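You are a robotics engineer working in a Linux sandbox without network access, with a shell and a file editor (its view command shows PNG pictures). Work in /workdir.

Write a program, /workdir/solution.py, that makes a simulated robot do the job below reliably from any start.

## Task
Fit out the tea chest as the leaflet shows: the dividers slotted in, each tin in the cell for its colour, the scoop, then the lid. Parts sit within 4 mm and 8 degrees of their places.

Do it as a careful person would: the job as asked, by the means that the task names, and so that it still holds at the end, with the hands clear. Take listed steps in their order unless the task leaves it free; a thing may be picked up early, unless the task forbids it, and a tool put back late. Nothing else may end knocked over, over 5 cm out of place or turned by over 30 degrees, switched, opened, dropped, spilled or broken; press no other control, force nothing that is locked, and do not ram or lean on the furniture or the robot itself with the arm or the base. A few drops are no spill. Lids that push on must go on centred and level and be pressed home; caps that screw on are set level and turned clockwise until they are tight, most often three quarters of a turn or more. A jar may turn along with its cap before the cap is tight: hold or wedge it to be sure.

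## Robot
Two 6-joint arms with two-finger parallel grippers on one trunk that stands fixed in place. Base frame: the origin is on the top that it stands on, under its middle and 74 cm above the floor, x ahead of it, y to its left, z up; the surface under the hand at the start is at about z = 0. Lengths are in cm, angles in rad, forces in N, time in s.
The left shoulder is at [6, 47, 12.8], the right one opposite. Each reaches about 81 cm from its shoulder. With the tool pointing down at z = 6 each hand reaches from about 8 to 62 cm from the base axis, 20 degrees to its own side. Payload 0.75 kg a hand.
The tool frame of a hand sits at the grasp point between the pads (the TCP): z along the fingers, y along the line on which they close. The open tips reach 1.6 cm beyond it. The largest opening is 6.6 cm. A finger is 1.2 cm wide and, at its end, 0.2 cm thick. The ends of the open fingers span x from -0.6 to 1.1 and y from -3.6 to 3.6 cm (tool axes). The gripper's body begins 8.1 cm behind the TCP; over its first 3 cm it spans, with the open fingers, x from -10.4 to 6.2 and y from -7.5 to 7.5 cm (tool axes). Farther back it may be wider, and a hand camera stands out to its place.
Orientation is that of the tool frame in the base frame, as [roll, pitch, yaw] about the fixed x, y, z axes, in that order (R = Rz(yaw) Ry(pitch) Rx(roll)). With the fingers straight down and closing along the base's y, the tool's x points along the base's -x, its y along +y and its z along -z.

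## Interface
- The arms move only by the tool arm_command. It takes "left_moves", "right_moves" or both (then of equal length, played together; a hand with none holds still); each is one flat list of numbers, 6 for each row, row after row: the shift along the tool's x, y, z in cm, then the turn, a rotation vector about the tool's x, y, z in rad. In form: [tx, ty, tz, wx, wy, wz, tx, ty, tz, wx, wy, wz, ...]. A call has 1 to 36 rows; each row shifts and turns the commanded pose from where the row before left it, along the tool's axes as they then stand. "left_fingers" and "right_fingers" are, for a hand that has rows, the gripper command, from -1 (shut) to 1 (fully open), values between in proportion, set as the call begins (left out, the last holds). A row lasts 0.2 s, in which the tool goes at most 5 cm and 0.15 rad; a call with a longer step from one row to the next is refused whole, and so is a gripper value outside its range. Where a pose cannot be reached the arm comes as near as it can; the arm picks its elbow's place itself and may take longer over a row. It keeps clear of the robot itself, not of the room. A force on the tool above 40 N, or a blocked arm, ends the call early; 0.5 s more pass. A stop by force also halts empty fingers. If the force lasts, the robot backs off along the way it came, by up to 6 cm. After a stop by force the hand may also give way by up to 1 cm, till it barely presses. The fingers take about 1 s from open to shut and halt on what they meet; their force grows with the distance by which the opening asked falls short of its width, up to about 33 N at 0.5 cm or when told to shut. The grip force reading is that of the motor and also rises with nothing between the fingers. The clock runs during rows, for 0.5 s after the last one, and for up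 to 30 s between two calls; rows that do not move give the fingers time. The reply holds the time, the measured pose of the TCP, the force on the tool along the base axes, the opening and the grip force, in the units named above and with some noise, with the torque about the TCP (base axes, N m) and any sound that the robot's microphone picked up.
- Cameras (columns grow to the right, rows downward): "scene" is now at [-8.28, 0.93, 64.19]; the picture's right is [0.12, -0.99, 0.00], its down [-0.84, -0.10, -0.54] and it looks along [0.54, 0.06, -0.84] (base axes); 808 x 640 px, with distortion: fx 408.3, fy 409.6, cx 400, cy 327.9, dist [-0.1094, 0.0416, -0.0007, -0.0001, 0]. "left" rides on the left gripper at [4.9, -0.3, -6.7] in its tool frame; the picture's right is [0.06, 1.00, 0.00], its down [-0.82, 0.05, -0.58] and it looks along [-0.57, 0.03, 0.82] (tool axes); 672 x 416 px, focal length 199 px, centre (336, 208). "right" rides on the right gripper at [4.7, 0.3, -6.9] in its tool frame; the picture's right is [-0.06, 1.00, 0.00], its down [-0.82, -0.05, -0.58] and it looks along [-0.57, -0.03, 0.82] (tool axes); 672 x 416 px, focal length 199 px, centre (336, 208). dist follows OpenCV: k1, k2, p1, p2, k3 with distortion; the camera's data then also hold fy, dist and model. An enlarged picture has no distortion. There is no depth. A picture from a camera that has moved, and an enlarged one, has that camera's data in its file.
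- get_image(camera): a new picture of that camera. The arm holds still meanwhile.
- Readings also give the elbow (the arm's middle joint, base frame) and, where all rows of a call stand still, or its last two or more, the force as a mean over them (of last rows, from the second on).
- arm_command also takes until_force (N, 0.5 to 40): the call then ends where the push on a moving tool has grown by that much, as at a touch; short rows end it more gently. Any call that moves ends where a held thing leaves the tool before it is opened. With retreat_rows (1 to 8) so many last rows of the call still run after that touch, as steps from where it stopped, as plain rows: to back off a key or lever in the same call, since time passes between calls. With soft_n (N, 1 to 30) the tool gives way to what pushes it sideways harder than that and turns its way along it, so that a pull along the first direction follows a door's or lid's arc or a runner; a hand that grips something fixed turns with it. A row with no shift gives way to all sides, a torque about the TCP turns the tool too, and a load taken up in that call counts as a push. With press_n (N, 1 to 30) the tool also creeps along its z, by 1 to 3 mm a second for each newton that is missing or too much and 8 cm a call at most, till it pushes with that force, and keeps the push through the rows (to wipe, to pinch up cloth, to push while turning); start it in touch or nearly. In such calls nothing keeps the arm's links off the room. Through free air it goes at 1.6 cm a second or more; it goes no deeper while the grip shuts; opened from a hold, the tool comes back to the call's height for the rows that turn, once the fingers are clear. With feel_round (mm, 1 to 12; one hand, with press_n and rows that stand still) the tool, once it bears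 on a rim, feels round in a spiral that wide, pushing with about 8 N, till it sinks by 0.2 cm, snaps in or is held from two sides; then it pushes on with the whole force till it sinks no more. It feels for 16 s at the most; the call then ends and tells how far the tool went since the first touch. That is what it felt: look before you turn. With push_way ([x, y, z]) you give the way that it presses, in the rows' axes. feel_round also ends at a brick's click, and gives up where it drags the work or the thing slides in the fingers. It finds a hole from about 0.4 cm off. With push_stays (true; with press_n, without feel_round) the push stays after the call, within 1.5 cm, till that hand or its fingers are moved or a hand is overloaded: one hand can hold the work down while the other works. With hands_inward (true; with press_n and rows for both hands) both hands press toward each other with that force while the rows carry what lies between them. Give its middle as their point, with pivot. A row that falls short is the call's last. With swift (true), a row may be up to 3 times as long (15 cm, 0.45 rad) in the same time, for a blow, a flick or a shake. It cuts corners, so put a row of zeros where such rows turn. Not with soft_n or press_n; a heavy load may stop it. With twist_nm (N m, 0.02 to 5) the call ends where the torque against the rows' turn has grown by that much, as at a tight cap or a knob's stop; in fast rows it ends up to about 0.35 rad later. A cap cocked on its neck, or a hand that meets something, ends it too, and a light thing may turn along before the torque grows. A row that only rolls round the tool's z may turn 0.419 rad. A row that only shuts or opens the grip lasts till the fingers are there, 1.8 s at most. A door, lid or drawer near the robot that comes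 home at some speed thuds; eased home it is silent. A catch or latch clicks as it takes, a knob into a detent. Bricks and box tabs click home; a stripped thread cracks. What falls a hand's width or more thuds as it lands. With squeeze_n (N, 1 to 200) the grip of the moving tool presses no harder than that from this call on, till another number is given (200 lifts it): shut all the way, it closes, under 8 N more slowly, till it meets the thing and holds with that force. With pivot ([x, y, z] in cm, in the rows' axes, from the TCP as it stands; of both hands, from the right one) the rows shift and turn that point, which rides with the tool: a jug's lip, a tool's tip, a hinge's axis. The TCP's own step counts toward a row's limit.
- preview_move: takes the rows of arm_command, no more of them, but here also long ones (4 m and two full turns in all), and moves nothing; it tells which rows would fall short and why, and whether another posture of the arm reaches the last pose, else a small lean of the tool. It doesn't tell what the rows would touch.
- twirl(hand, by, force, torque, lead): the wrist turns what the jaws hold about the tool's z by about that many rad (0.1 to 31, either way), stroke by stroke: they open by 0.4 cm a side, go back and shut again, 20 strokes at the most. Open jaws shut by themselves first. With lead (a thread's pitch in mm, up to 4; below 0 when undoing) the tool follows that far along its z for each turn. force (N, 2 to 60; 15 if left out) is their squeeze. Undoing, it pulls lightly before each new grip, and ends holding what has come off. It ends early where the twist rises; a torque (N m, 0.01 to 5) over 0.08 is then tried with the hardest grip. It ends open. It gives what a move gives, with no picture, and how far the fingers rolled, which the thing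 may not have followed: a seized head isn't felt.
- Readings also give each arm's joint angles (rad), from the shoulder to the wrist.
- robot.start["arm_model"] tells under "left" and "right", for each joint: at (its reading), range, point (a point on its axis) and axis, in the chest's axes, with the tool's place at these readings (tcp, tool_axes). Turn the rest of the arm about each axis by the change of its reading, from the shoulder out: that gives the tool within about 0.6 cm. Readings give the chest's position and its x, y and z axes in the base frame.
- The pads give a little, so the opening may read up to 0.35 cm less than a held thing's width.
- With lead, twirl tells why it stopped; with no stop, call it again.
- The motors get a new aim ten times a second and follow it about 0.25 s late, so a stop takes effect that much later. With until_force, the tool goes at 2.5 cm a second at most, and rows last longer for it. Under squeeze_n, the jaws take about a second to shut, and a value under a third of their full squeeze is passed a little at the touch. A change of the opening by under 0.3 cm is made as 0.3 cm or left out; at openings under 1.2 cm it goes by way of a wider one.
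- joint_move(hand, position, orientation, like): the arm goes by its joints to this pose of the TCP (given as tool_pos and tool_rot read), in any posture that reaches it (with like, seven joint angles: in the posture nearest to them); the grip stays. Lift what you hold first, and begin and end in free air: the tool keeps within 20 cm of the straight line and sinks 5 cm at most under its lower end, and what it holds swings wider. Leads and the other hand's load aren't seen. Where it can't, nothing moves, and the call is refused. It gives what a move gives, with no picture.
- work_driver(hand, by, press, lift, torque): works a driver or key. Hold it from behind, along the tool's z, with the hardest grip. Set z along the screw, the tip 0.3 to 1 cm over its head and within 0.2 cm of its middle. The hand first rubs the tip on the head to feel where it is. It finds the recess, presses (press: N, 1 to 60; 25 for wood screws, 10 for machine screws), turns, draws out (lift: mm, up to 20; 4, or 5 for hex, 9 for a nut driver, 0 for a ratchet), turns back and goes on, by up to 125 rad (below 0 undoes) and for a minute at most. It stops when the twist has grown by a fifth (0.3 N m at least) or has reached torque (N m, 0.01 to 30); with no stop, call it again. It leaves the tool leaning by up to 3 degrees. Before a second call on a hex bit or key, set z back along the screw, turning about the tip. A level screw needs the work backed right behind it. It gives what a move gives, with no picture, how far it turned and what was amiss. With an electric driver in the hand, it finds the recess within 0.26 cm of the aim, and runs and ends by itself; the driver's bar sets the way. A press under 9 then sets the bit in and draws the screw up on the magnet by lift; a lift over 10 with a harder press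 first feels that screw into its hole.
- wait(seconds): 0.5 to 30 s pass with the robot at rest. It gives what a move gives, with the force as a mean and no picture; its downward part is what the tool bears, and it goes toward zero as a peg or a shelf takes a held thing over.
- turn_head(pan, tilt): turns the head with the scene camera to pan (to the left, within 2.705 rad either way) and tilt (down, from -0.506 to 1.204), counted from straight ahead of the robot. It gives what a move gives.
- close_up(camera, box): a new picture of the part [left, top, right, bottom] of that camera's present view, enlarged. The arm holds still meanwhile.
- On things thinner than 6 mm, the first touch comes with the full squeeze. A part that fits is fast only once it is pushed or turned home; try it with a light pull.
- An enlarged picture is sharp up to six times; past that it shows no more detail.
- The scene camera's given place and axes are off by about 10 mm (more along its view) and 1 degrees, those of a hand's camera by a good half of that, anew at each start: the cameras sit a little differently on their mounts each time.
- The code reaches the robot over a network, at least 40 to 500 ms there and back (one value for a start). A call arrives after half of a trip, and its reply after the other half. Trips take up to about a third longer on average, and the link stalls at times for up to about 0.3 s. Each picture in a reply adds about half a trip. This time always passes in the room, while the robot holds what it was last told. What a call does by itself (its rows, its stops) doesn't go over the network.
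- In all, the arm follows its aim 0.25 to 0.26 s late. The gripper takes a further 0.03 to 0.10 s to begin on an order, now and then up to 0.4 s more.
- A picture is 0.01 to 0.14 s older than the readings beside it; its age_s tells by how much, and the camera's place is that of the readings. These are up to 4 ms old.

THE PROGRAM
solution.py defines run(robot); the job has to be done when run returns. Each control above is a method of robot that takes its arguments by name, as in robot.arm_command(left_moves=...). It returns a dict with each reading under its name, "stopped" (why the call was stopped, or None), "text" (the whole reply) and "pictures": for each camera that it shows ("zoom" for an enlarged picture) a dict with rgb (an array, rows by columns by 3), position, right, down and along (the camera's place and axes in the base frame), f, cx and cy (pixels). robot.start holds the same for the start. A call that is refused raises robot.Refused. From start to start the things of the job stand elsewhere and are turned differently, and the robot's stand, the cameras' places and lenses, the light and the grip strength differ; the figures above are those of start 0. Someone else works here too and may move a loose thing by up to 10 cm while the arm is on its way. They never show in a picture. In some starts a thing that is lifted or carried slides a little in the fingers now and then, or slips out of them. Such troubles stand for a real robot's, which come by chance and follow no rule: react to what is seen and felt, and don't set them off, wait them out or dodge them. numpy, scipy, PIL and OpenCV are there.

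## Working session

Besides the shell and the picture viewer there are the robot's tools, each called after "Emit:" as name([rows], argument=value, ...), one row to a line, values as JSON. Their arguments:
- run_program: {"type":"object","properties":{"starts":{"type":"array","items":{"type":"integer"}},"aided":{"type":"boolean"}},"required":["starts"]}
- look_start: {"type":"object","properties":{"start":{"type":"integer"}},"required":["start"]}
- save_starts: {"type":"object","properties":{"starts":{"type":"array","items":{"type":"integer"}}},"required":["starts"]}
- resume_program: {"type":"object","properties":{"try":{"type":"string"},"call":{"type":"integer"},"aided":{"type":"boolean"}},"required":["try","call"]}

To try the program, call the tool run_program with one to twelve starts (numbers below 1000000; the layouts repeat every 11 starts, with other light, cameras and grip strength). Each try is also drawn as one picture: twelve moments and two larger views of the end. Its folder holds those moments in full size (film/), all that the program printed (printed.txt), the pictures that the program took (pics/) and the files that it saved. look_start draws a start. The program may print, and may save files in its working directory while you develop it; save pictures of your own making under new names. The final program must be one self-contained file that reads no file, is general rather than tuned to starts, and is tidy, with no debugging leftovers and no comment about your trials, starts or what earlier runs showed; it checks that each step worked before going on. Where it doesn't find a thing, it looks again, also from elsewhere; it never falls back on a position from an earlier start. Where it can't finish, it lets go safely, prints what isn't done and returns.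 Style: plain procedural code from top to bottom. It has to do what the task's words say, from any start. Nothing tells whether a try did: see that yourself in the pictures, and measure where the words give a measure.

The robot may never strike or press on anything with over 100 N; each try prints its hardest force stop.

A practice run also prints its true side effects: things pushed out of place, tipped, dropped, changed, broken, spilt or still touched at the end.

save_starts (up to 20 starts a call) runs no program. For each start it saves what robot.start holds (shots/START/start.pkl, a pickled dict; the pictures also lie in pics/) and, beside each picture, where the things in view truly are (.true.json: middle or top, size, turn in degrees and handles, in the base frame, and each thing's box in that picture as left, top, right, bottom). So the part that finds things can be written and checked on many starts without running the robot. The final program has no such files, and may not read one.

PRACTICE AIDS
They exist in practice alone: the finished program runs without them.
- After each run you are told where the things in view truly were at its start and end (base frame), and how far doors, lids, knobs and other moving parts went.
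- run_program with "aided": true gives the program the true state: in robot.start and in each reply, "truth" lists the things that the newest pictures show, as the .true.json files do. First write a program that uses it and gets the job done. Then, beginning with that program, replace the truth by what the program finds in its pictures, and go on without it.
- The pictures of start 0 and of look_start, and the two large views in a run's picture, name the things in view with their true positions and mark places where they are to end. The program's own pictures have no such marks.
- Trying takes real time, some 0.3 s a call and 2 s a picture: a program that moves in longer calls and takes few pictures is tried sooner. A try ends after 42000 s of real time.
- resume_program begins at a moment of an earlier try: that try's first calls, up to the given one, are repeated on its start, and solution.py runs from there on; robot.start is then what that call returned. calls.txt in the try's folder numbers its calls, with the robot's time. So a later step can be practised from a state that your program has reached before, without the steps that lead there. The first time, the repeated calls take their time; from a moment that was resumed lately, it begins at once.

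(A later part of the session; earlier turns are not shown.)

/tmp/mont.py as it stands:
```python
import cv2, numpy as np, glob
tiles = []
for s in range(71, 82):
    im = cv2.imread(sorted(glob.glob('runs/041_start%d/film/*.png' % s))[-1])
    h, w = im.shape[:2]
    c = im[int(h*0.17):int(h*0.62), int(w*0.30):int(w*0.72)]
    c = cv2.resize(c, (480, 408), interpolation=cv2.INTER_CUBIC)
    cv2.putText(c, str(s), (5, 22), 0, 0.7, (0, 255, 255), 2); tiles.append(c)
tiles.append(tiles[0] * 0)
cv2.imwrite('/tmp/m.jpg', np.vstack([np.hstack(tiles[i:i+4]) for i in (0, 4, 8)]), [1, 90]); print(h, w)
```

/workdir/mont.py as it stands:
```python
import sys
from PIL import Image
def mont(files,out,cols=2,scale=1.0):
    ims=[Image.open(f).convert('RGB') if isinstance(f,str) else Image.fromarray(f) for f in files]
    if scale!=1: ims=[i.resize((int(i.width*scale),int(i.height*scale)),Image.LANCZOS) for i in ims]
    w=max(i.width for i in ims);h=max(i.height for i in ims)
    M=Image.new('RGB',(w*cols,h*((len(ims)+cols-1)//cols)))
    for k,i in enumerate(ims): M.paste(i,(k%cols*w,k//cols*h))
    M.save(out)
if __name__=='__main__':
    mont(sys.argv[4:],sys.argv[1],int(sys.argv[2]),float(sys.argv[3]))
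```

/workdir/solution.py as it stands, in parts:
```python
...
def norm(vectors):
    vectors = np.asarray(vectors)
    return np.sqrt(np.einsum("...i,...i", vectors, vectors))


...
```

View /tmp/m.jpg

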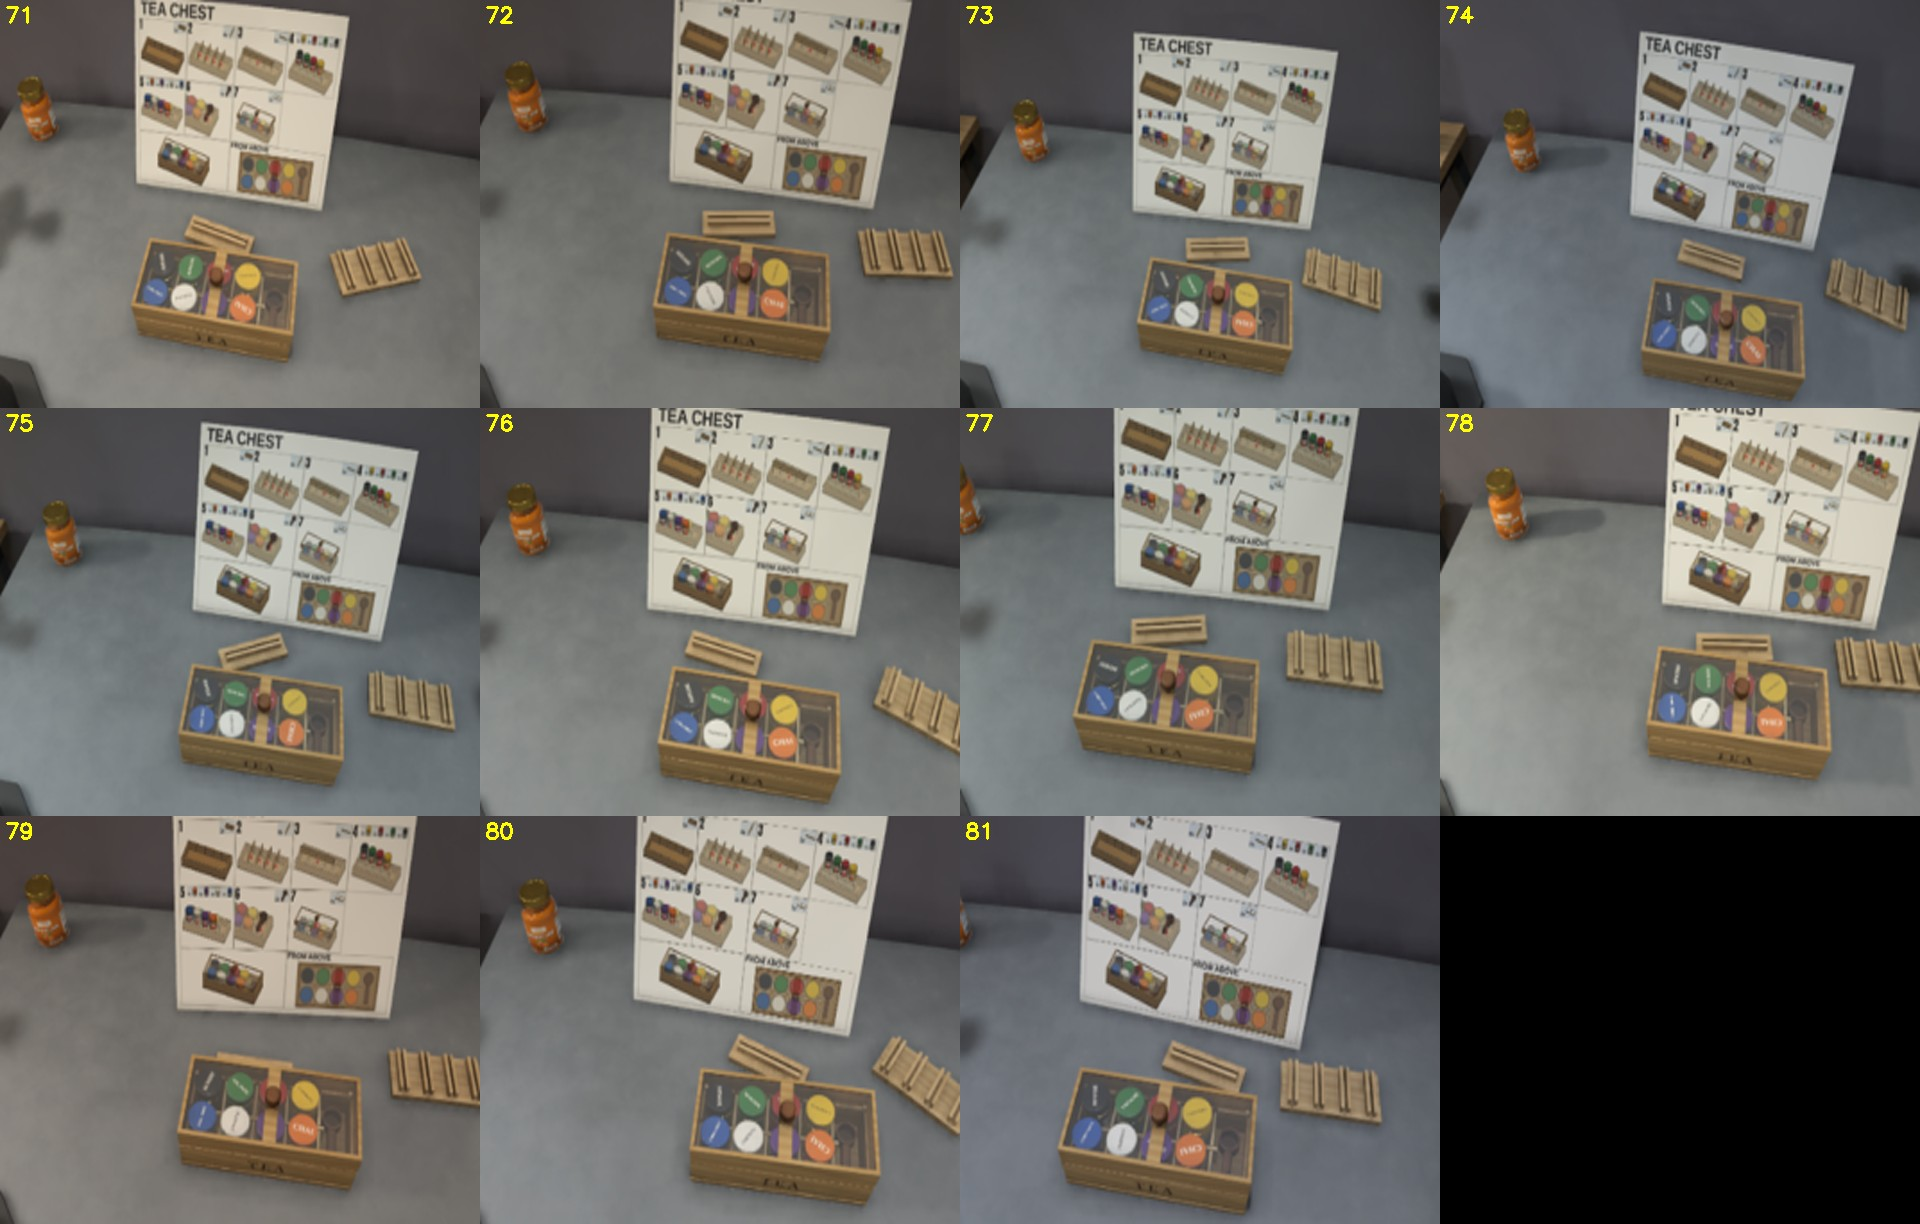

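Emit:
run_program(starts=[1082,2183,3284,4385,5486,6587,7688,8789,9890,10991,12092])

```text
start 1082: the program ran to its end; ended at 1148 s after 807 calls; force stops 0; side effects: none; picture: runs/042_start1082/film.png
truly, at the start (base frame, cm): short divider middle [44.5, -9.8, 2.9], turned 2.0 degrees; short divider middle [44.6, -14.2, 2.9], turned 2.0 degrees; short divider middle [44.8, -18.6, 2.9], turned 2.0 degrees; short divider middle [44.9, -23.0, 2.9], turned 2.0 degrees; long divider middle [45.2, 5.0, 2.9], turned -103.0 degrees; black tea tin middle [45.8, 48.1, 3.1], turned 53.0 degrees; green tea tin middle [42.2, 33.8, 3.1], turned 172.0 degrees; red tea tin middle [20.1, 29.6, 3.1], turned -162.0 degrees; yellow tea tin middle [10.5, 15.9, 3.1], turned -111.0 degrees; blue tea tin middle [25.3, 42.3, 3.1], turned -167.0 degrees; white tea tin middle [56.2, 40.6, 3.1], turned -136.0 degrees; purple tea tin middle [36.2, 56.2, 3.1], turned 127.0 degrees; orange tea tin middle [32.7, 34.3, 3.1], turned 109.0 degrees; tea scoop middle [43.9, -36.0, 1.0], turned -139.0 degrees; chest lid middle [26.2, -20.6, 2.7], turned -108.0 degrees; tea chest middle [30.5, 10.0, 3.0], turned -90.0 degrees
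truly, at the end (base frame, cm): short divider middle [30.4, 17.8, 2.7], turned 0.0 degrees; short divider middle [30.4, 12.6, 2.7], turned 0.0 degrees; short divider middle [30.4, 7.4, 2.7], turned 0.0 degrees; short divider middle [30.4, 2.2, 2.7], turned 0.0 degrees; long divider middle [30.4, 12.1, 2.7], turned -90.0 degrees; black tea tin middle [33.1, 20.5, 4.1], turned 9.0 degrees; green tea tin middle [33.1, 15.1, 4.1], turned 143.0 degrees; red tea tin middle [33.1, 9.9, 4.1], turned -162.0 degrees; yellow tea tin middle [33.2, 4.7, 4.1], turned -64.0 degrees; blue tea tin middle [27.9, 20.6, 4.1], turned 164.0 degrees; white tea tin middle [27.8, 15.1, 4.1], turned 179.0 degrees; purple tea tin middle [27.7, 9.8, 4.1], turned 69.0 degrees; orange tea tin middle [27.8, 4.9, 4.1], turned 111.0 degrees; tea scoop middle [30.3, -0.5, 2.0], turned -91.0 degrees; chest lid middle [30.4, 10.0, 7.7], turned 90.0 degrees; lid middle [66.0, 62.0, 10.0], turned -78.0 degrees

start 2183: the program ran to its end; ended at 1213 s after 863 calls; force stops 0; side effects: none; picture: runs/042_start2183/film.png
truly, at the start (base frame, cm): short divider middle [41.4, -13.3, 2.9], turned 22.0 degrees; short divider middle [43.0, -17.4, 2.9], turned 22.0 degrees; short divider middle [44.7, -21.5, 2.9], turned 22.0 degrees; short divider middle [46.3, -25.5, 2.9], turned 22.0 degrees; long divider middle [44.5, 12.1, 2.9], turned -102.0 degrees; black tea tin middle [28.9, 51.0, 3.1], turned 69.0 degrees; green tea tin middle [52.2, 41.2, 3.1], turned 28.0 degrees; red tea tin middle [45.9, 29.5, 3.1], turned 122.0 degrees; yellow tea tin middle [38.2, 29.8, 3.1], turned -77.0 degrees; blue tea tin middle [11.2, 15.7, 3.1], turned -139.0 degrees; white tea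 tin middle [29.3, 35.9, 3.1], turned -55.0 degrees; purple tea tin middle [21.2, 50.0, 3.1], turned -98.0 degrees; orange tea tin middle [44.3, 41.7, 3.1], turned 83.0 degrees; tea scoop middle [43.6, -3.2, 1.0], turned -93.0 degrees; chest lid middle [19.7, -22.3, 2.7], turned 81.0 degrees; divider stand middle [43.9, -19.4, 1.2], turned -68.0 degrees
truly, at the end (base frame, cm): short divider middle [30.4, 2.3, 2.7], turned 0.0 degrees; short divider middle [30.4, 7.6, 2.7], turned 0.0 degrees; short divider middle [30.4, 12.8, 2.7], turned 0.0 degrees; short divider middle [30.5, 17.9, 2.7], turned 0.0 degrees; long divider middle [30.4, 12.3, 2.7], turned -90.0 degrees; black tea tin middle [33.2, 20.7, 4.1], turned 11.0 degrees; green tea tin middle [33.0, 15.3, 4.1], turned 6.0 degrees; red tea tin middle [33.0, 10.2, 4.1], turned 79.0 degrees; yellow tea tin middle [33.0, 5.0, 4.1], turned -78.0 degrees; blue tea tin middle [27.9, 20.6, 4.1], turned -109.0 degrees; white tea tin middle [27.8, 15.4, 4.1], turned -73.0 degrees; purple tea tin middle [27.7, 10.2, 4.1], turned -160.0 degrees; orange tea tin middle [27.8, 4.9, 4.1], turned -140.0 degrees; tea scoop middle [30.4, -0.3, 2.0], turned -91.0 degrees; chest lid middle [30.4, 10.2, 7.7], turned -90.0 degrees; divider stand middle [43.9, -19.7, 1.2], turned -69.0 degrees
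trying again: stopped in row 7 (left hand): the held thing left the tool; the commanded pose is now the measured one
the red tin has slipped out of the fingers
trying again: the green tin is not where it was
trying again: stopped in row 6 (left hand): the held thing left the tool; the commanded pose is now the measured one
the orange tin has slipped out of the fingers

start 3284: the program ran to its end; ended at 774 s after 684 calls; force stops 0; side effects: none; picture: runs/042_start3284/film.png
truly, at the start (base frame, cm): short divider middle [43.7, -23.5, 2.9], turned 7.0 degrees; short divider middle [44.2, -27.9, 2.9], turned 7.0 degrees; short divider middle [44.7, -32.3, 2.9], turned 7.0 degrees; short divider middle [45.2, -36.7, 2.9], turned 7.0 degrees; long divider middle [46.0, 1.6, 2.9], turned -83.0 degrees; black tea tin middle [30.7, 35.8, 3.1], turned -98.0 degrees; green tea tin middle [20.3, 36.4, 3.1], turned -31.0 degrees; red tea tin middle [32.2, 25.3, 3.1], turned 126.0 degrees; yellow tea tin middle [58.5, 21.6, 3.1], turned 169.0 degrees; blue tea tin middle [43.4, 27.0, 3.1], turned 85.0 degrees; white tea tin middle [45.8, 19.0, 3.1], turned -131.0 degrees; purple tea tin middle [18.0, 8.8, 3.1], turned -180.0 degrees; orange tea tin middle [41.3, 45.5, 3.1], turned -65.0 degrees; tea scoop middle [45.2, -14.1, 1.0], turned -82.0 degrees; chest lid middle [22.6, -24.4, 2.7], turned 1.0 degrees; tea chest middle [30.5, 0.0, 3.0], turned -90.0 degrees
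truly, at the end (base frame, cm): short divider middle [30.5, 7.8, 2.7], turned 0.0 degrees; short divider middle [30.5, 2.6, 2.7], turned 0.0 degrees; short divider middle [30.5, -2.6, 2.7], turned 0.0 degrees; short divider middle [30.5, -7.8, 2.7], turned 0.0 degrees; long divider middle [30.5, 2.1, 2.7], turned -90.0 degrees; black tea tin middle [33.2, 10.5, 4.1], turned -128.0 degrees; green tea tin middle [33.2, 5.2, 4.1], turned -47.0 degrees; red tea tin middle [33.2, 0.0, 4.1], turned 126.0 degrees; yellow tea tin middle [33.1, -5.3, 4.1], turned -176.0 degrees; blue tea tin middle [27.8, 10.3, 4.1], turned 65.0 degrees; white tea tin middle [28.0, 5.1, 4.1], turned -144.0 degrees; purple tea tin middle [27.8, -0.1, 4.1], turned -149.0 degrees; orange tea tin middle [27.9, -5.1, 4.1], turned -95.0 degrees; tea scoop middle [30.6, -10.5, 2.0], turned -90.0 degrees; chest lid middle [30.5, 0.0, 7.7], turned 90.0 degrees; divider stand middle [44.4, -30.3, 1.2], turned -84.0 degrees

start 4385: the program ran to its end; ended at 812 s after 689 calls; force stops 0; side effects: none; picture: runs/042_start4385/film.png
truly, at the start (base frame, cm): short divider middle [45.4, -19.8, 2.9], turned -7.0 degrees; short divider middle [44.9, -24.2, 2.9], turned -7.0 degrees; short divider middle [44.3, -28.6, 2.9], turned -7.0 degrees; short divider middle [43.7, -32.9, 2.9], turned -7.0 degrees; long divider middle [46.4, 0.9, 2.9], turned -79.0 degrees; black tea tin middle [50.6, 31.5, 3.1], turned -126.0 degrees; green tea tin middle [13.2, 30.6, 3.1], turned 23.0 degrees; red tea tin middle [32.7, 21.6, 3.1], turned 5.0 degrees; yellow tea tin middle [17.0, -2.8, 3.1], turned 126.0 degrees; blue tea tin middle [38.9, 32.7, 3.1], turned 141.0 degrees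; white tea tin middle [6.6, 10.7, 3.1], turned 36.0 degrees; purple tea tin middle [26.1, 23.2, 3.1], turned 170.0 degrees; orange tea tin middle [40.9, 43.9, 3.1], turned 119.0 degrees; tea scoop middle [44.5, -14.0, 1.0], turned -90.0 degrees; chest lid middle [25.7, -34.9, 2.7], turned -67.0 degrees; tea chest middle [30.5, 0.0, 3.0], turned -90.0 degrees
truly, at the end (base frame, cm): short divider middle [30.6, 7.8, 2.7], turned 0.0 degrees; short divider middle [30.5, 2.6, 2.7], turned 0.0 degrees; short divider middle [30.5, -2.5, 2.7], turned 0.0 degrees; short divider middle [30.5, -7.8, 2.7], turned 0.0 degrees; long divider middle [30.6, 2.2, 2.7], turned -90.0 degrees; black tea tin middle [33.2, 10.6, 4.1], turned -157.0 degrees; green tea tin middle [33.2, 5.3, 4.1], turned 36.0 degrees; red tea tin middle [33.2, 0.1, 4.1], turned 7.0 degrees; yellow tea tin middle [33.1, -5.2, 4.1], turned 81.0 degrees; blue tea tin middle [27.9, 10.6, 4.1], turned 124.0 degrees; white tea tin middle [28.0, 5.2, 4.1], turned 66.0 degrees; purple tea tin middle [28.0, 0.0, 4.1], turned 168.0 degrees; orange tea tin middle [28.0, -4.9, 4.1], turned 89.0 degrees; tea scoop middle [30.4, -10.4, 2.0], turned -90.0 degrees; chest lid middle [30.5, 0.0, 7.7], turned 90.0 degrees; divider stand middle [44.5, -26.6, 1.2], turned -99.0 degrees

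start 5486: the program ran to its end; ended at 865 s after 732 calls; force stops 0; side effects: none; picture: runs/042_start5486/film.png
truly, at the start (base frame, cm): short divider middle [42.5, -28.9, 2.9], turned -14.0 degrees; short divider middle [41.4, -33.2, 2.9], turned -14.0 degrees; short divider middle [40.4, -37.5, 2.9], turned -14.0 degrees; short divider middle [39.4, -41.7, 2.9], turned -14.0 degrees; long divider middle [42.4, -2.2, 2.9], turned -98.0 degrees; black tea tin middle [48.7, 24.3, 3.1], turned 62.0 degrees; green tea tin middle [26.5, 41.5, 3.1], turned -97.0 degrees; red tea tin middle [11.0, 7.0, 3.1], turned -66.0 degrees; yellow tea tin middle [35.5, 17.3, 3.1], turned 39.0 degrees; blue tea tin middle [6.2, 28.4, 3.1], turned -76.0 degrees; white tea tin middle [37.0, 27.9, 3.1], turned 166.0 degrees; purple tea tin middle [23.0, 19.2, 3.1], turned 75.0 degrees; orange tea tin middle [10.0, 21.1, 3.1], turned -175.0 degrees; tea scoop middle [38.0, -19.6, 1.0], turned -107.0 degrees; chest lid middle [17.9, -27.7, 2.7], turned -1.0 degrees; tea chest middle [25.5, -5.0, 3.0], turned -90.0 degrees
truly, at the end (base frame, cm): short divider middle [25.5, -12.9, 2.7], turned 0.0 degrees; short divider middle [25.5, -7.7, 2.7], turned 0.0 degrees; short divider middle [25.5, -2.5, 2.7], turned 0.0 degrees; short divider middle [25.5, 2.7, 2.7], turned 0.0 degrees; long divider middle [25.5, -2.9, 2.7], turned -90.0 degrees; black tea tin middle [28.2, 5.4, 4.1], turned 15.0 degrees; green tea tin middle [28.2, 0.1, 4.1], turned -124.0 degrees; red tea tin middle [28.1, -5.0, 4.1], turned -37.0 degrees; yellow tea tin middle [28.1, -10.2, 4.1], turned 53.0 degrees; blue tea tin middle [23.0, 5.5, 4.1], turned -32.0 degrees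; white tea tin middle [23.0, 0.1, 4.1], turned 152.0 degrees; purple tea tin middle [22.9, -5.1, 4.1], turned 90.0 degrees; orange tea tin middle [22.8, -10.2, 4.1], turned -131.0 degrees; tea scoop middle [25.5, -15.6, 2.0], turned -90.0 degrees; chest lid middle [25.5, -5.1, 7.7], turned 90.0 degrees; divider stand middle [40.8, -35.7, 1.2], turned -104.0 degrees

start 6587: the program ran to its end; ended at 828 s after 696 calls; force stops 0; side effects: none; picture: runs/042_start6587/film.png
truly, at the start (base frame, cm): short divider middle [41.6, -22.6, 2.9], turned -1.0 degrees; short divider middle [41.5, -27.0, 2.9], turned -1.0 degrees; short divider middle [41.4, -31.4, 2.9], turned -1.0 degrees; short divider middle [41.4, -35.8, 2.9], turned -1.0 degrees; long divider middle [46.5, 2.8, 2.9], turned -65.0 degrees; black tea tin middle [35.2, 39.9, 3.1], turned 53.0 degrees; green tea tin middle [20.3, 26.2, 3.1], turned -113.0 degrees; red tea tin middle [42.8, 29.9, 3.1], turned -86.0 degrees; yellow tea tin middle [31.0, 31.7, 3.1], turned 136.0 degrees; blue tea tin middle [48.5, 17.3, 3.1], turned -178.0 degrees; white tea tin middle [50.9, 25.1, 3.1], turned 23.0 degrees; purple tea tin middle [27.3, 47.8, 3.1], turned -48.0 degrees; orange tea tin middle [11.1, 31.4, 3.1], turned 126.0 degrees; tea scoop middle [45.8, -14.8, 1.0], turned -95.0 degrees; chest lid middle [17.7, -25.1, 2.7], turned 170.0 degrees; tea chest middle [30.5, 0.0, 3.0], turned -90.0 degrees
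truly, at the end (base frame, cm): short divider middle [30.6, 7.8, 2.7], turned 0.0 degrees; short divider middle [30.6, 2.6, 2.7], turned 0.0 degrees; short divider middle [30.6, -2.6, 2.7], turned 0.0 degrees; short divider middle [30.6, -7.8, 2.7], turned 0.0 degrees; long divider middle [30.6, 2.2, 2.7], turned -90.0 degrees; black tea tin middle [33.2, 10.4, 4.1], turned 23.0 degrees; green tea tin middle [33.2, 5.1, 4.1], turned -99.0 degrees; red tea tin middle [33.3, 0.0, 4.1], turned -101.0 degrees; yellow tea tin middle [33.2, -5.3, 4.1], turned 139.0 degrees; blue tea tin middle [28.0, 10.5, 4.1], turned -163.0 degrees; white tea tin middle [27.9, 5.3, 4.1], turned 8.0 degrees; purple tea tin middle [28.2, 0.2, 4.1], turned -94.0 degrees; orange tea tin middle [28.1, -4.9, 4.1], turned 172.0 degrees; tea scoop middle [30.7, -10.4, 2.0], turned -90.0 degrees; chest lid middle [30.5, 0.1, 7.7], turned -90.0 degrees; divider stand middle [41.5, -29.7, 1.2], turned -92.0 degrees

start 7688: the program ran to its end; ended at 1085 s after 713 calls; force stops 0; side effects: none; picture: runs/042_start7688/film.png
truly, at the start (base frame, cm): short divider middle [44.0, -25.2, 2.9], turned -19.0 degrees; short divider middle [42.5, -29.4, 2.9], turned -19.0 degrees; short divider middle [41.1, -33.5, 2.9], turned -19.0 degrees; short divider middle [39.7, -37.7, 2.9], turned -19.0 degrees; long divider middle [46.0, 5.8, 2.9], turned -99.0 degrees; black tea tin middle [27.0, 21.1, 3.1], turned 26.0 degrees; green tea tin middle [23.1, 44.0, 3.1], turned -73.0 degrees; red tea tin middle [11.9, 4.3, 3.1], turned -117.0 degrees; yellow tea tin middle [40.3, 23.6, 3.1], turned -58.0 degrees; blue tea tin middle [50.5, 29.8, 3.1], turned -85.0 degrees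; white tea tin middle [20.7, 32.8, 3.1], turned 88.0 degrees; purple tea tin middle [58.9, 30.1, 3.1], turned -150.0 degrees; orange tea tin middle [37.8, 40.3, 3.1], turned -60.0 degrees; tea scoop middle [45.4, -10.8, 1.0], turned -93.0 degrees; chest lid middle [18.7, -27.1, 2.7], turned 0.0 degrees; tea chest middle [30.5, 0.0, 3.0], turned -90.0 degrees
truly, at the end (base frame, cm): short divider middle [30.6, -7.9, 2.7], turned 0.0 degrees; short divider middle [30.5, -2.7, 2.7], turned 0.0 degrees; short divider middle [30.5, 2.5, 2.7], turned 0.0 degrees; short divider middle [30.5, 7.7, 2.7], turned 0.0 degrees; long divider middle [30.6, 2.1, 2.7], turned -90.0 degrees; black tea tin middle [33.2, 10.3, 4.1], turned 26.0 degrees; green tea tin middle [33.0, 5.1, 4.1], turned -101.0 degrees; red tea tin middle [33.2, 0.0, 4.1], turned -101.0 degrees; yellow tea tin middle [33.1, -5.2, 4.1], turned -62.0 degrees; blue tea tin middle [28.0, 10.4, 4.1], turned -115.0 degrees; white tea tin middle [27.8, 5.2, 4.1], turned 87.0 degrees; purple tea tin middle [27.8, -0.2, 4.1], turned -135.0 degrees; orange tea tin middle [28.0, -5.2, 4.1], turned -76.0 degrees; tea scoop middle [30.5, -10.6, 2.0], turned -91.0 degrees; chest lid middle [30.6, 0.0, 7.7], turned 90.0 degrees; divider stand middle [41.7, -31.7, 1.2], turned -111.0 degrees
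trying again: stopped in row 8 (left hand): the held thing left the tool; the commanded pose is now the measured one
the yellow tin has slipped out of the fingers

start 8789: the program ran to its end; ended at 907 s after 787 calls; force stops 0; side effects: none; picture: runs/042_start8789/film.png
truly, at the start (base frame, cm): short divider middle [43.8, -10.9, 2.9], turned 2.0 degrees; short divider middle [43.9, -15.3, 2.9], turned 2.0 degrees; short divider middle [44.0, -19.7, 2.9], turned 2.0 degrees; short divider middle [44.1, -24.1, 2.9], turned 2.0 degrees; long divider middle [45.6, 12.5, 2.9], turned -79.0 degrees; black tea tin middle [36.9, 61.3, 3.1], turned -42.0 degrees; green tea tin middle [42.4, 38.8, 3.1], turned -24.0 degrees; red tea tin middle [43.7, 30.9, 3.1], turned 131.0 degrees; yellow tea tin middle [12.9, 28.2, 3.1], turned -177.0 degrees; blue tea tin middle [29.7, 34.0, 3.1], turned 61.0 degrees; white tea tin middle [54.8, 40.9, 3.1], turned -14.0 degrees; purple tea tin middle [39.2, 50.1, 3.1], turned -91.0 degrees; orange tea tin middle [29.4, 50.2, 3.1], turned 143.0 degrees; tea scoop middle [45.3, -4.8, 1.0], turned -103.0 degrees; chest lid middle [20.5, -22.6, 2.7], turned -122.0 degrees; divider stand middle [44.0, -17.5, 1.2], turned -88.0 degrees
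truly, at the end (base frame, cm): short divider middle [30.5, 18.1, 2.7], turned -1.0 degrees; short divider middle [30.5, 12.9, 2.7], turned -1.0 degrees; short divider middle [30.4, 7.7, 2.7], turned -1.0 degrees; short divider middle [30.4, 2.4, 2.7], turned -1.0 degrees; long divider middle [30.5, 12.4, 2.7], turned -91.0 degrees; black tea tin middle [33.2, 20.6, 4.1], turned -102.0 degrees; green tea tin middle [33.1, 15.5, 4.1], turned -56.0 degrees; red tea tin middle [33.2, 10.1, 4.1], turned 115.0 degrees; yellow tea tin middle [32.9, 4.9, 4.1], turned -132.0 degrees; blue tea tin middle [27.8, 20.6, 4.1], turned 46.0 degrees; white tea tin middle [27.8, 15.5, 4.1], turned -42.0 degrees; purple tea tin middle [28.0, 10.5, 4.1], turned -134.0 degrees; orange tea tin middle [27.8, 5.2, 4.1], turned 113.0 degrees; tea scoop middle [30.3, -0.2, 2.0], turned -90.0 degrees; chest lid middle [30.5, 10.3, 7.7], turned 89.0 degrees; divider stand middle [44.0, -17.8, 1.2], turned -89.0 degrees

start 9890: the program ran to its end; ended at 813 s after 678 calls; force stops 0; side effects: none; picture: runs/042_start9890/film.png
truly, at the start (base frame, cm): short divider middle [43.9, -25.1, 2.9], turned 5.0 degrees; short divider middle [44.2, -29.5, 2.9], turned 5.0 degrees; short divider middle [44.6, -33.9, 2.9], turned 5.0 degrees; short divider middle [44.9, -38.3, 2.9], turned 5.0 degrees; long divider middle [43.9, -4.4, 2.9], turned -84.0 degrees; black tea tin middle [22.5, 29.0, 3.1], turned 178.0 degrees; green tea tin middle [52.5, 17.2, 3.1], turned -175.0 degrees; red tea tin middle [32.5, 22.8, 3.1], turned 126.0 degrees; yellow tea tin middle [16.2, -6.9, 3.1], turned 7.0 degrees; blue tea tin middle [49.4, 26.1, 3.1], turned -155.0 degrees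; white tea tin middle [31.6, 40.7, 3.1], turned 4.0 degrees; purple tea tin middle [18.7, 12.5, 3.1], turned 138.0 degrees; orange tea tin middle [41.4, 15.0, 3.1], turned 81.0 degrees; tea scoop middle [44.4, -19.0, 1.0], turned -90.0 degrees; chest lid middle [21.7, -31.4, 2.7], turned 168.0 degrees; divider stand middle [44.4, -31.7, 1.2], turned -85.0 degrees
truly, at the end (base frame, cm): short divider middle [30.5, 2.8, 2.7], turned 0.0 degrees; short divider middle [30.5, -2.4, 2.7], turned 0.0 degrees; short divider middle [30.5, -7.6, 2.7], turned 0.0 degrees; short divider middle [30.6, -12.8, 2.7], turned 0.0 degrees; long divider middle [30.5, -2.9, 2.7], turned -90.0 degrees; black tea tin middle [33.2, 5.4, 4.1], turned 178.0 degrees; green tea tin middle [33.3, 0.4, 4.1], turned 170.0 degrees; red tea tin middle [33.1, -5.0, 4.1], turned 126.0 degrees; yellow tea tin middle [33.0, -10.1, 4.1], turned -38.0 degrees; blue tea tin middle [27.9, 5.4, 4.1], turned -169.0 degrees; white tea tin middle [27.8, 0.3, 4.1], turned -25.0 degrees; purple tea tin middle [27.9, -4.9, 4.1], turned 169.0 degrees; orange tea tin middle [28.0, -10.0, 4.1], turned 96.0 degrees; tea scoop middle [30.5, -15.4, 2.0], turned -89.0 degrees; chest lid middle [30.5, -4.9, 7.7], turned -90.0 degrees; divider stand middle [44.4, -32.2, 1.2], turned -86.0 degrees

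start 10991: the program ran to its end; ended at 911 s after 749 calls; force stops 0; side effects: none; picture: runs/042_start10991/film.png
truly, at the start (base frame, cm): short divider middle [43.9, -23.0, 2.9], turned 2.0 degrees; short divider middle [44.1, -27.4, 2.9], turned 2.0 degrees; short divider middle [44.3, -31.8, 2.9], turned 2.0 degrees; short divider middle [44.4, -36.2, 2.9], turned 2.0 degrees; long divider middle [40.7, 3.4, 2.9], turned -91.0 degrees; black tea tin middle [29.8, 28.9, 3.1], turned 162.0 degrees; green tea tin middle [9.2, 24.1, 3.1], turned 23.0 degrees; red tea tin middle [56.7, 31.1, 3.1], turned 34.0 degrees; yellow tea tin middle [30.0, 20.2, 3.1], turned -144.0 degrees; blue tea tin middle [16.3, 3.0, 3.1], turned -38.0 degrees; white tea tin middle [16.2, 14.8, 3.1], turned -43.0 degrees; purple tea tin middle [42.4, 27.9, 3.1], turned -16.0 degrees; orange tea tin middle [53.5, 41.2, 3.1], turned -69.0 degrees; tea scoop middle [43.9, -13.9, 1.0], turned -83.0 degrees; chest lid middle [24.1, -37.7, 2.7], turned 120.0 degrees; tea chest middle [30.5, 0.0, 3.0], turned -90.0 degrees
truly, at the end (base frame, cm): short divider middle [30.6, 7.8, 2.7], turned 0.0 degrees; short divider middle [30.5, 2.6, 2.7], turned 0.0 degrees; short divider middle [30.5, -2.6, 2.7], turned 0.0 degrees; short divider middle [30.5, -7.8, 2.7], turned 0.0 degrees; long divider middle [30.6, 2.2, 2.7], turned -90.0 degrees; black tea tin middle [33.2, 10.4, 4.1], turned 162.0 degrees; green tea tin middle [33.1, 5.1, 4.1], turned 54.0 degrees; red tea tin middle [33.3, -0.2, 4.1], turned 4.0 degrees; yellow tea tin middle [33.2, -5.2, 4.1], turned -130.0 degrees; blue tea tin middle [28.1, 10.5, 4.1], turned -10.0 degrees; white tea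 tin middle [28.1, 5.2, 4.1], turned -11.0 degrees; purple tea tin middle [27.9, 0.0, 4.1], turned -30.0 degrees; orange tea tin middle [28.0, -5.1, 4.1], turned -99.0 degrees; tea scoop middle [30.6, -10.6, 2.0], turned -90.0 degrees; chest lid middle [30.6, -0.1, 7.7], turned 90.0 degrees; divider stand middle [44.2, -30.0, 1.2], turned -88.0 degrees

start 12092: the program ran to its end; ended at 1147 s after 785 calls; force stops 0; side effects: none; picture: runs/042_start12092/film.png
truly, at the start (base frame, cm): short divider middle [47.9, -24.7, 2.9], turned -31.0 degrees; short divider middle [45.7, -28.5, 2.9], turned -31.0 degrees; short divider middle [43.4, -32.2, 2.9], turned -31.0 degrees; short divider middle [41.1, -36.0, 2.9], turned -31.0 degrees; long divider middle [44.3, -2.5, 2.9], turned -110.0 degrees; black tea tin middle [41.0, 33.8, 3.1], turned -142.0 degrees; green tea tin middle [20.3, 33.1, 3.1], turned -126.0 degrees; red tea tin middle [28.6, 36.2, 3.1], turned 77.0 degrees; yellow tea tin middle [10.1, 19.6, 3.1], turned 44.0 degrees; blue tea tin middle [24.6, 15.2, 3.1], turned -36.0 degrees; white tea tin middle [35.2, 23.4, 3.1], turned -37.0 degrees; purple tea tin middle [36.9, 14.9, 3.1], turned 13.0 degrees; orange tea tin middle [10.3, 7.4, 3.1], turned 148.0 degrees; tea scoop middle [16.6, -9.4, 1.0], turned -152.0 degrees; chest lid middle [24.9, -38.5, 2.7], turned -73.0 degrees; tea chest middle [30.5, -5.0, 3.0], turned -90.0 degrees
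truly, at the end (base frame, cm): short divider middle [30.5, -12.8, 2.7], turned 0.0 degrees; short divider middle [30.5, -7.6, 2.7], turned 0.0 degrees; short divider middle [30.5, -2.4, 2.7], turned 0.0 degrees; short divider middle [30.5, 2.8, 2.7], turned 0.0 degrees; long divider middle [30.5, -2.9, 2.7], turned -90.0 degrees; black tea tin middle [33.0, 5.4, 4.1], turned -164.0 degrees; green tea tin middle [33.2, 0.2, 4.1], turned -126.0 degrees; red tea tin middle [33.1, -5.0, 4.1], turned 60.0 degrees; yellow tea tin middle [33.0, -10.2, 4.1], turned 76.0 degrees; blue tea tin middle [27.8, 5.5, 4.1], turned -21.0 degrees; white tea tin middle [27.8, 0.2, 4.1], turned -35.0 degrees; purple tea tin middle [27.9, -5.0, 4.1], turned -107.0 degrees; orange tea tin middle [28.0, -10.3, 4.1], turned -50.0 degrees; tea scoop middle [30.5, -15.5, 2.0], turned -90.0 degrees; chest lid middle [30.5, -5.0, 7.7], turned -90.0 degrees; divider stand middle [44.7, -30.1, 1.2], turned -123.0 degrees
trying again: the black tin is not where it was
trying again: stopped in row 5 (right hand): the held thing left the tool; the commanded pose is now the measured one
the orange tin has slipped out of the fingers
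trying again: stopped in row 12 (left hand): the held thing left the tool; the commanded pose is now the measured one
the purple tin has slipped out of the fingers
```

```bash
cd /workdir && cat > dev/measure42.py <<'EOF'
import numpy as np
R = {
1082:"30.4 17.8 30.4 12.6 30.4 7.4 30.4 2.2 30.4 12.1 33.1 20.5 33.1 15.1 33.1 9.9 33.2 4.7 27.9 20.6 27.8 15.1 27.7 9.8 27.8 4.9 30.3 -0.5 30.4 10.0",
2183:"30.4 2.3 30.4 7.6 30.4 12.8 30.5 17.9 30.4 12.3 33.2 20.7 33.0 15.3 33.0 10.2 33.0 5.0 27.9 20.6 27.8 15.4 27.7 10.2 27.8 4.9 30.4 -0.3 30.4 10.2",
3284:"30.5 7.8 30.5 2.6 30.5 -2.6 30.5 -7.8 30.5 2.1 33.2 10.5 33.2 5.2 33.2 0 33.1 -5.3 27.8 10.3 28.0 5.1 27.8 -0.1 27.9 -5.1 30.6 -10.5 30.5 0",
4385:"30.6 7.8 30.5 2.6 30.5 -2.5 30.5 -7.8 30.6 2.2 33.2 10.6 33.2 5.3 33.2 0.1 33.1 -5.2 27.9 10.6 28.0 5.2 28.0 0 28.0 -4.9 30.4 -10.4 30.5 0",
5486:"25.5 -12.9 25.5 -7.7 25.5 -2.5 25.5 2.7 25.5 -2.9 28.2 5.4 28.2 0.1 28.1 -5.0 28.1 -10.2 23.0 5.5 23.0 0.1 22.9 -5.1 22.8 -10.2 25.5 -15.6 25.5 -5.1",
6587:"30.6 7.8 30.6 2.6 30.6 -2.6 30.6 -7.8 30.6 2.2 33.2 10.4 33.2 5.1 33.3 0 33.2 -5.3 28.0 10.5 27.9 5.3 28.2 0.2 28.1 -4.9 30.7 -10.4 30.5 0.1",
7688:"30.6 -7.9 30.5 -2.7 30.5 2.5 30.5 7.7 30.6 2.1 33.2 10.3 33.0 5.1 33.2 0 33.1 -5.2 28.0 10.4 27.8 5.2 27.8 -0.2 28.0 -5.2 30.5 -10.6 30.6 0",
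8789:"30.5 18.1 30.5 12.9 30.4 7.7 30.4 2.4 30.5 12.4 33.2 20.6 33.1 15.5 33.2 10.1 32.9 4.9 27.8 20.6 27.8 15.5 28.0 10.5 27.8 5.2 30.3 -0.2 30.5 10.3",
9890:"30.5 2.8 30.5 -2.4 30.5 -7.6 30.6 -12.8 30.5 -2.9 33.2 5.4 33.3 0.4 33.1 -5.0 33.0 -10.1 27.9 5.4 27.8 0.3 27.9 -4.9 28.0 -10.0 30.5 -15.4 30.5 -4.9",
10991:"30.6 7.8 30.5 2.6 30.5 -2.6 30.5 -7.8 30.6 2.2 33.2 10.4 33.1 5.1 33.3 -0.2 33.2 -5.2 28.1 10.5 28.1 5.2 27.9 0 28.0 -5.1 30.6 -10.6 30.6 -0.1",
12092:"30.5 -12.8 30.5 -7.6 30.5 -2.4 30.5 2.8 30.5 -2.9 33.0 5.4 33.2 0.2 33.1 -5.0 33.0 -10.2 27.8 5.5 27.8 0.2 27.9 -5.0 28.0 -10.3 30.5 -15.5 30.5 -5.0"}
want = np.array([(0,2.2),(2.6,10.42),(2.6,5.2),(2.6,0),(2.6,-5.2),(-2.6,10.42),(-2.6,5.2),(-2.6,0),(-2.6,-5.2),(0,-10.42),(0,0)])
names = "long black green red yellow blue white purple orange scoop lid".split()
E=[]
for s, t in R.items():
    p = np.array(t.split(), float).reshape(-1, 2); c = p[:4].mean(0)
    d = p[4:] - c - want; E.append(d); e = np.linalg.norm(d, axis=1)
    print(s, 'chest', c.round(2), 'worst', names[e.argmax()], '%.1f mm' % (10 * e.max()))
E=np.array(E)
for n,m,sd in zip(names,E.mean(0),E.std(0)): print(n,m.round(2),sd.round(2))
EOF
python3 dev/measure42.py; cmp solution.py final_041.py && cmp solution.py runs/042_start12092/solution.py && echo same; grep -n "#" solution.py | grep -v -- "-----" | cut -c1-170
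```

```text
1082 chest [30.4 10. ] worst yellow 2.2 mm
2183 chest [30.42 10.15] worst black 2.2 mm
3284 chest [30.5  0. ] worst blue 1.6 mm
4385 chest [3.052e+01 3.000e-02] worst orange 2.9 mm
5486 chest [25.5 -5.1] worst blue 2.1 mm
6587 chest [30.6  0. ] worst orange 3.2 mm
7688 chest [30.52 -0.1 ] worst white 1.6 mm
8789 chest [30.45 10.28] worst purple 2.7 mm
9890 chest [30.52 -5.  ] worst green 2.7 mm
10991 chest [30.52  0.  ] worst red 2.7 mm
12092 chest [30.5 -5. ] worst orange 1.4 mm
long [ 0.02 -0.05] [0.04 0.04]
black [0.08 0.03] [0.07 0.07]
green [ 0.05 -0.  ] [0.08 0.08]
red [ 0.07 -0.01] [0.07 0.1 ]
yellow [-0.02 -0.01] [0.09 0.09]
blue [0.02 0.06] [0.09 0.1 ]
white [-0.01  0.01] [0.1  0.07]
purple [-0.01  0.01] [0.1  0.12]
orange [0.03 0.11] [0.06 0.11]
scoop [-0.02 -0.06] [0.08 0.05]
lid [0.   0.02] [0.05 0.06]
same
80:# Colours are brightness, red less green and blue less green, as logarithms, against the table's.
87:# Places in the chest, as on the leaflet: x to its back, y to its left, z up from its underside.
430:    about = twist(change_of(about))  # exactly rigid, or rounding errors would grow from fit to fit
580:FRICTION = np.array([0.0045, 0.0045, 0.0093, 0.0035, 0.0028, 0.005])  # how far each joint trails its command
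581:BACK_OFF = np.array([0.015, 0.02, 0.025, 0.02, 0.02, 0.025])  # enough to reverse each joint for certain
583:WALL_Y = -60.0  # the wall beside the right arm
584:SAFE_LEVEL = 9.0  # above everything that stands on the table
1114:# Views of the chest for calibration: ahead of it, to the arm's side, height, turn inward and lean.
1183:FLAT = Rotation.create_group("O").as_matrix()  # the ways in which a box lies flat
1184:# Turns about a part's middle that leave its outline much the same.
1304:        # Several cameras tell the height by themselves, and a wedged part rests on nothing.
1413:    pivot = at(z=1.425) if part.kind == "lid" else middle_of(part, at())  # the lid's is that of its frame
1419:            flat = lies_flat(part, pose) or not leans and part.kind != "scoop"  # on its side the scoop slants by itself
1493:# For each kind of part: its width between the fingers, their opening to take it and to let it go,
1494:# and the turns about its upright that leave it the same.
1499:RISE = {"short": 6, "long": 6, "tin": 8, "scoop": 8, "lid": 4}  # the hand's way up from the part's seat
1765:# Heights of a part's underside over the chest's: where it hangs free of all else, where it is lined
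1766:# up, and the stages of its way down.
1770:# How far beyond each stage the hand aims, and by how much the part may stay short of it.
1772:SCOOP_RELEASE = 0.75  # the open fingers are too thick to go right down into the scoop's cell
1773:# How exactly each corner is lined up, along the chest's axes.
1776:# How far a part may be from its last measured place in the fingers, and how far if it has slid (tool axes).
1889:    if part.kind in ("short", "long") and 0.9 < pose[2, 2] < 0.9998:  # it jams unless it comes upright
2181:        glide(arm, arm.q)  # rows count from the commanded pose, which is not known till then
```

```bash
cd /workdir && sed -i 's/for s in range(71, 82)/for s in (1082, 2183, 3284, 4385, 5486, 6587, 7688, 8789, 9890, 10991, 12092)/; s/041_start/042_start/; s/h\*0.17/h*0.36/; s/(480, 408)/(480, 236)/' /tmp/mont.py && python3 /tmp/mont.py
```

```text
400 640
```

View /tmp/m.jpg

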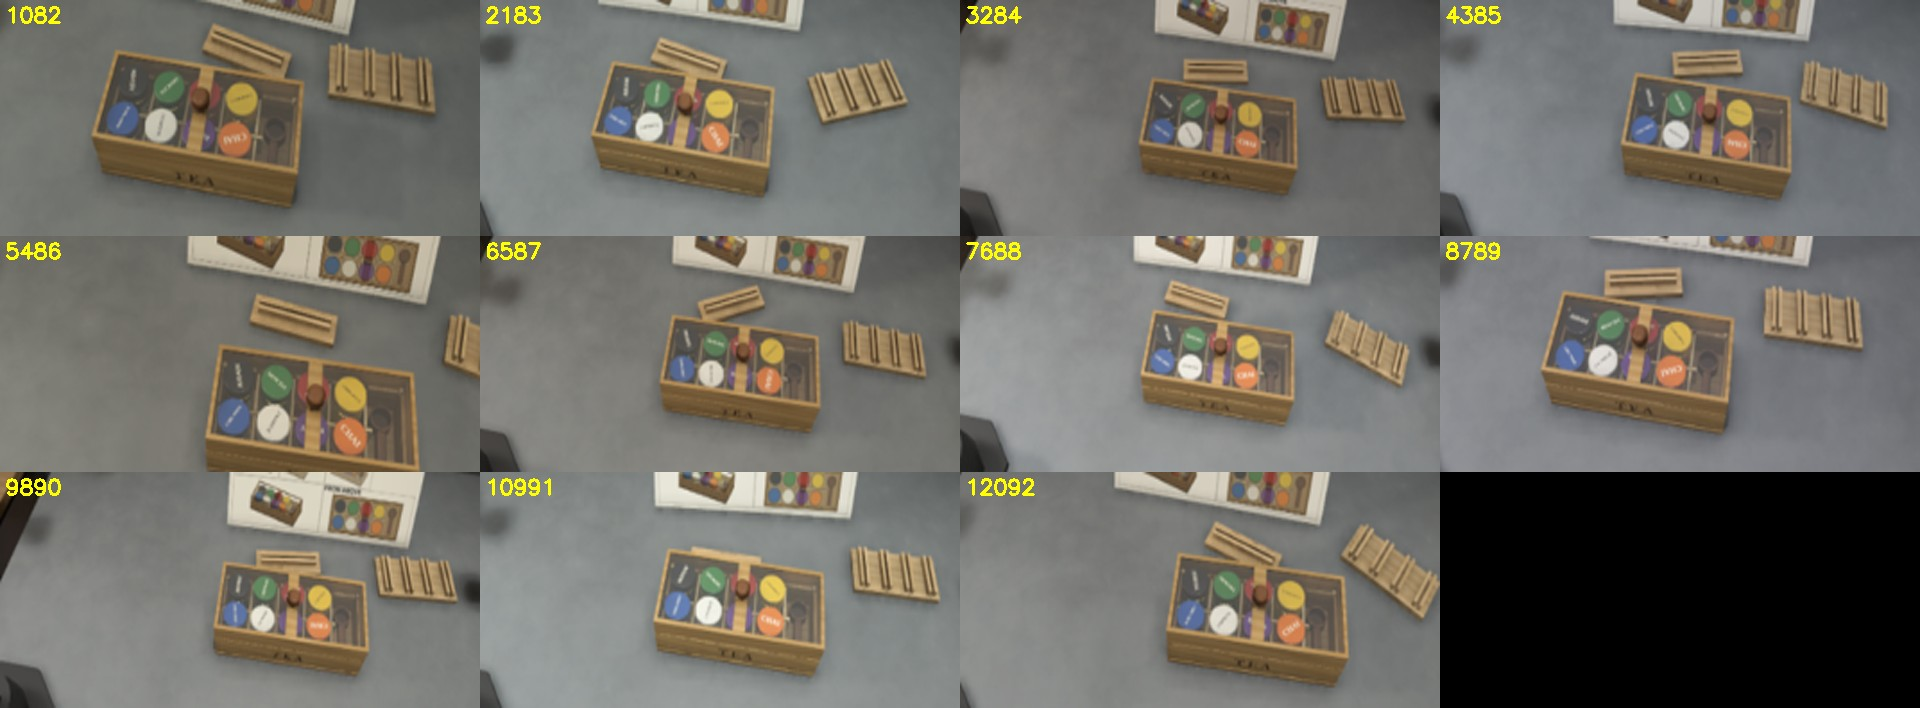

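```bash
cd /workdir && cat > /tmp/m2.py <<'EOF'
import cv2, numpy as np, glob, re
rows=[]
for s in (2183, 12092):
    fs = sorted(glob.glob('runs/042_start%d/pics/*_zoom.png' % s), key=lambda f:int(re.findall(r'(\d+)_zoom',f)[0]))
    rows.append(np.hstack([cv2.resize(cv2.imread(f), (450, 320), interpolation=cv2.INTER_AREA) for f in fs[-24:-20]]))
cv2.imwrite('/tmp/m.jpg', np.vstack(rows), [1, 90])
EOF
python3 /tmp/m2.py
```

```text
(no output)
```

View /tmp/m.jpg

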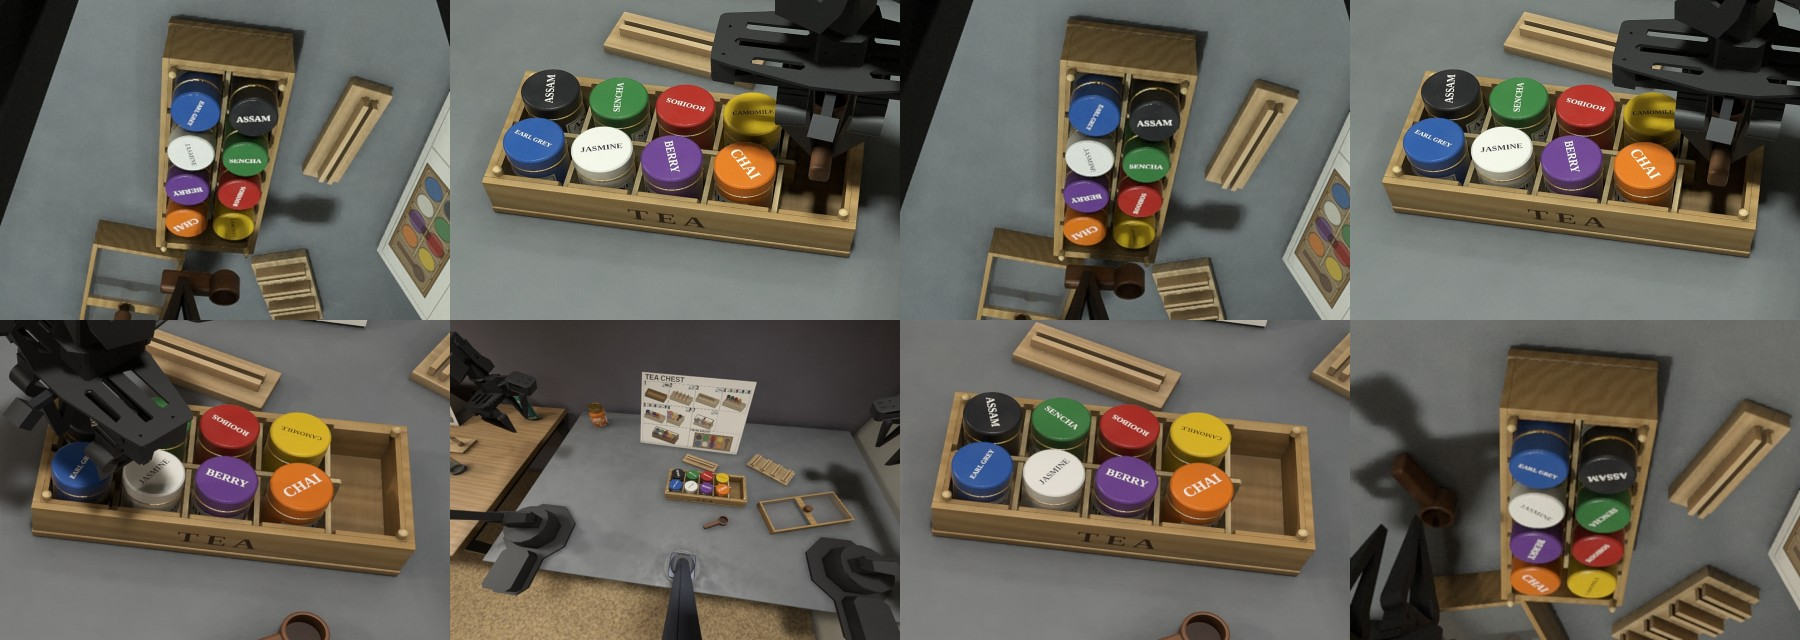

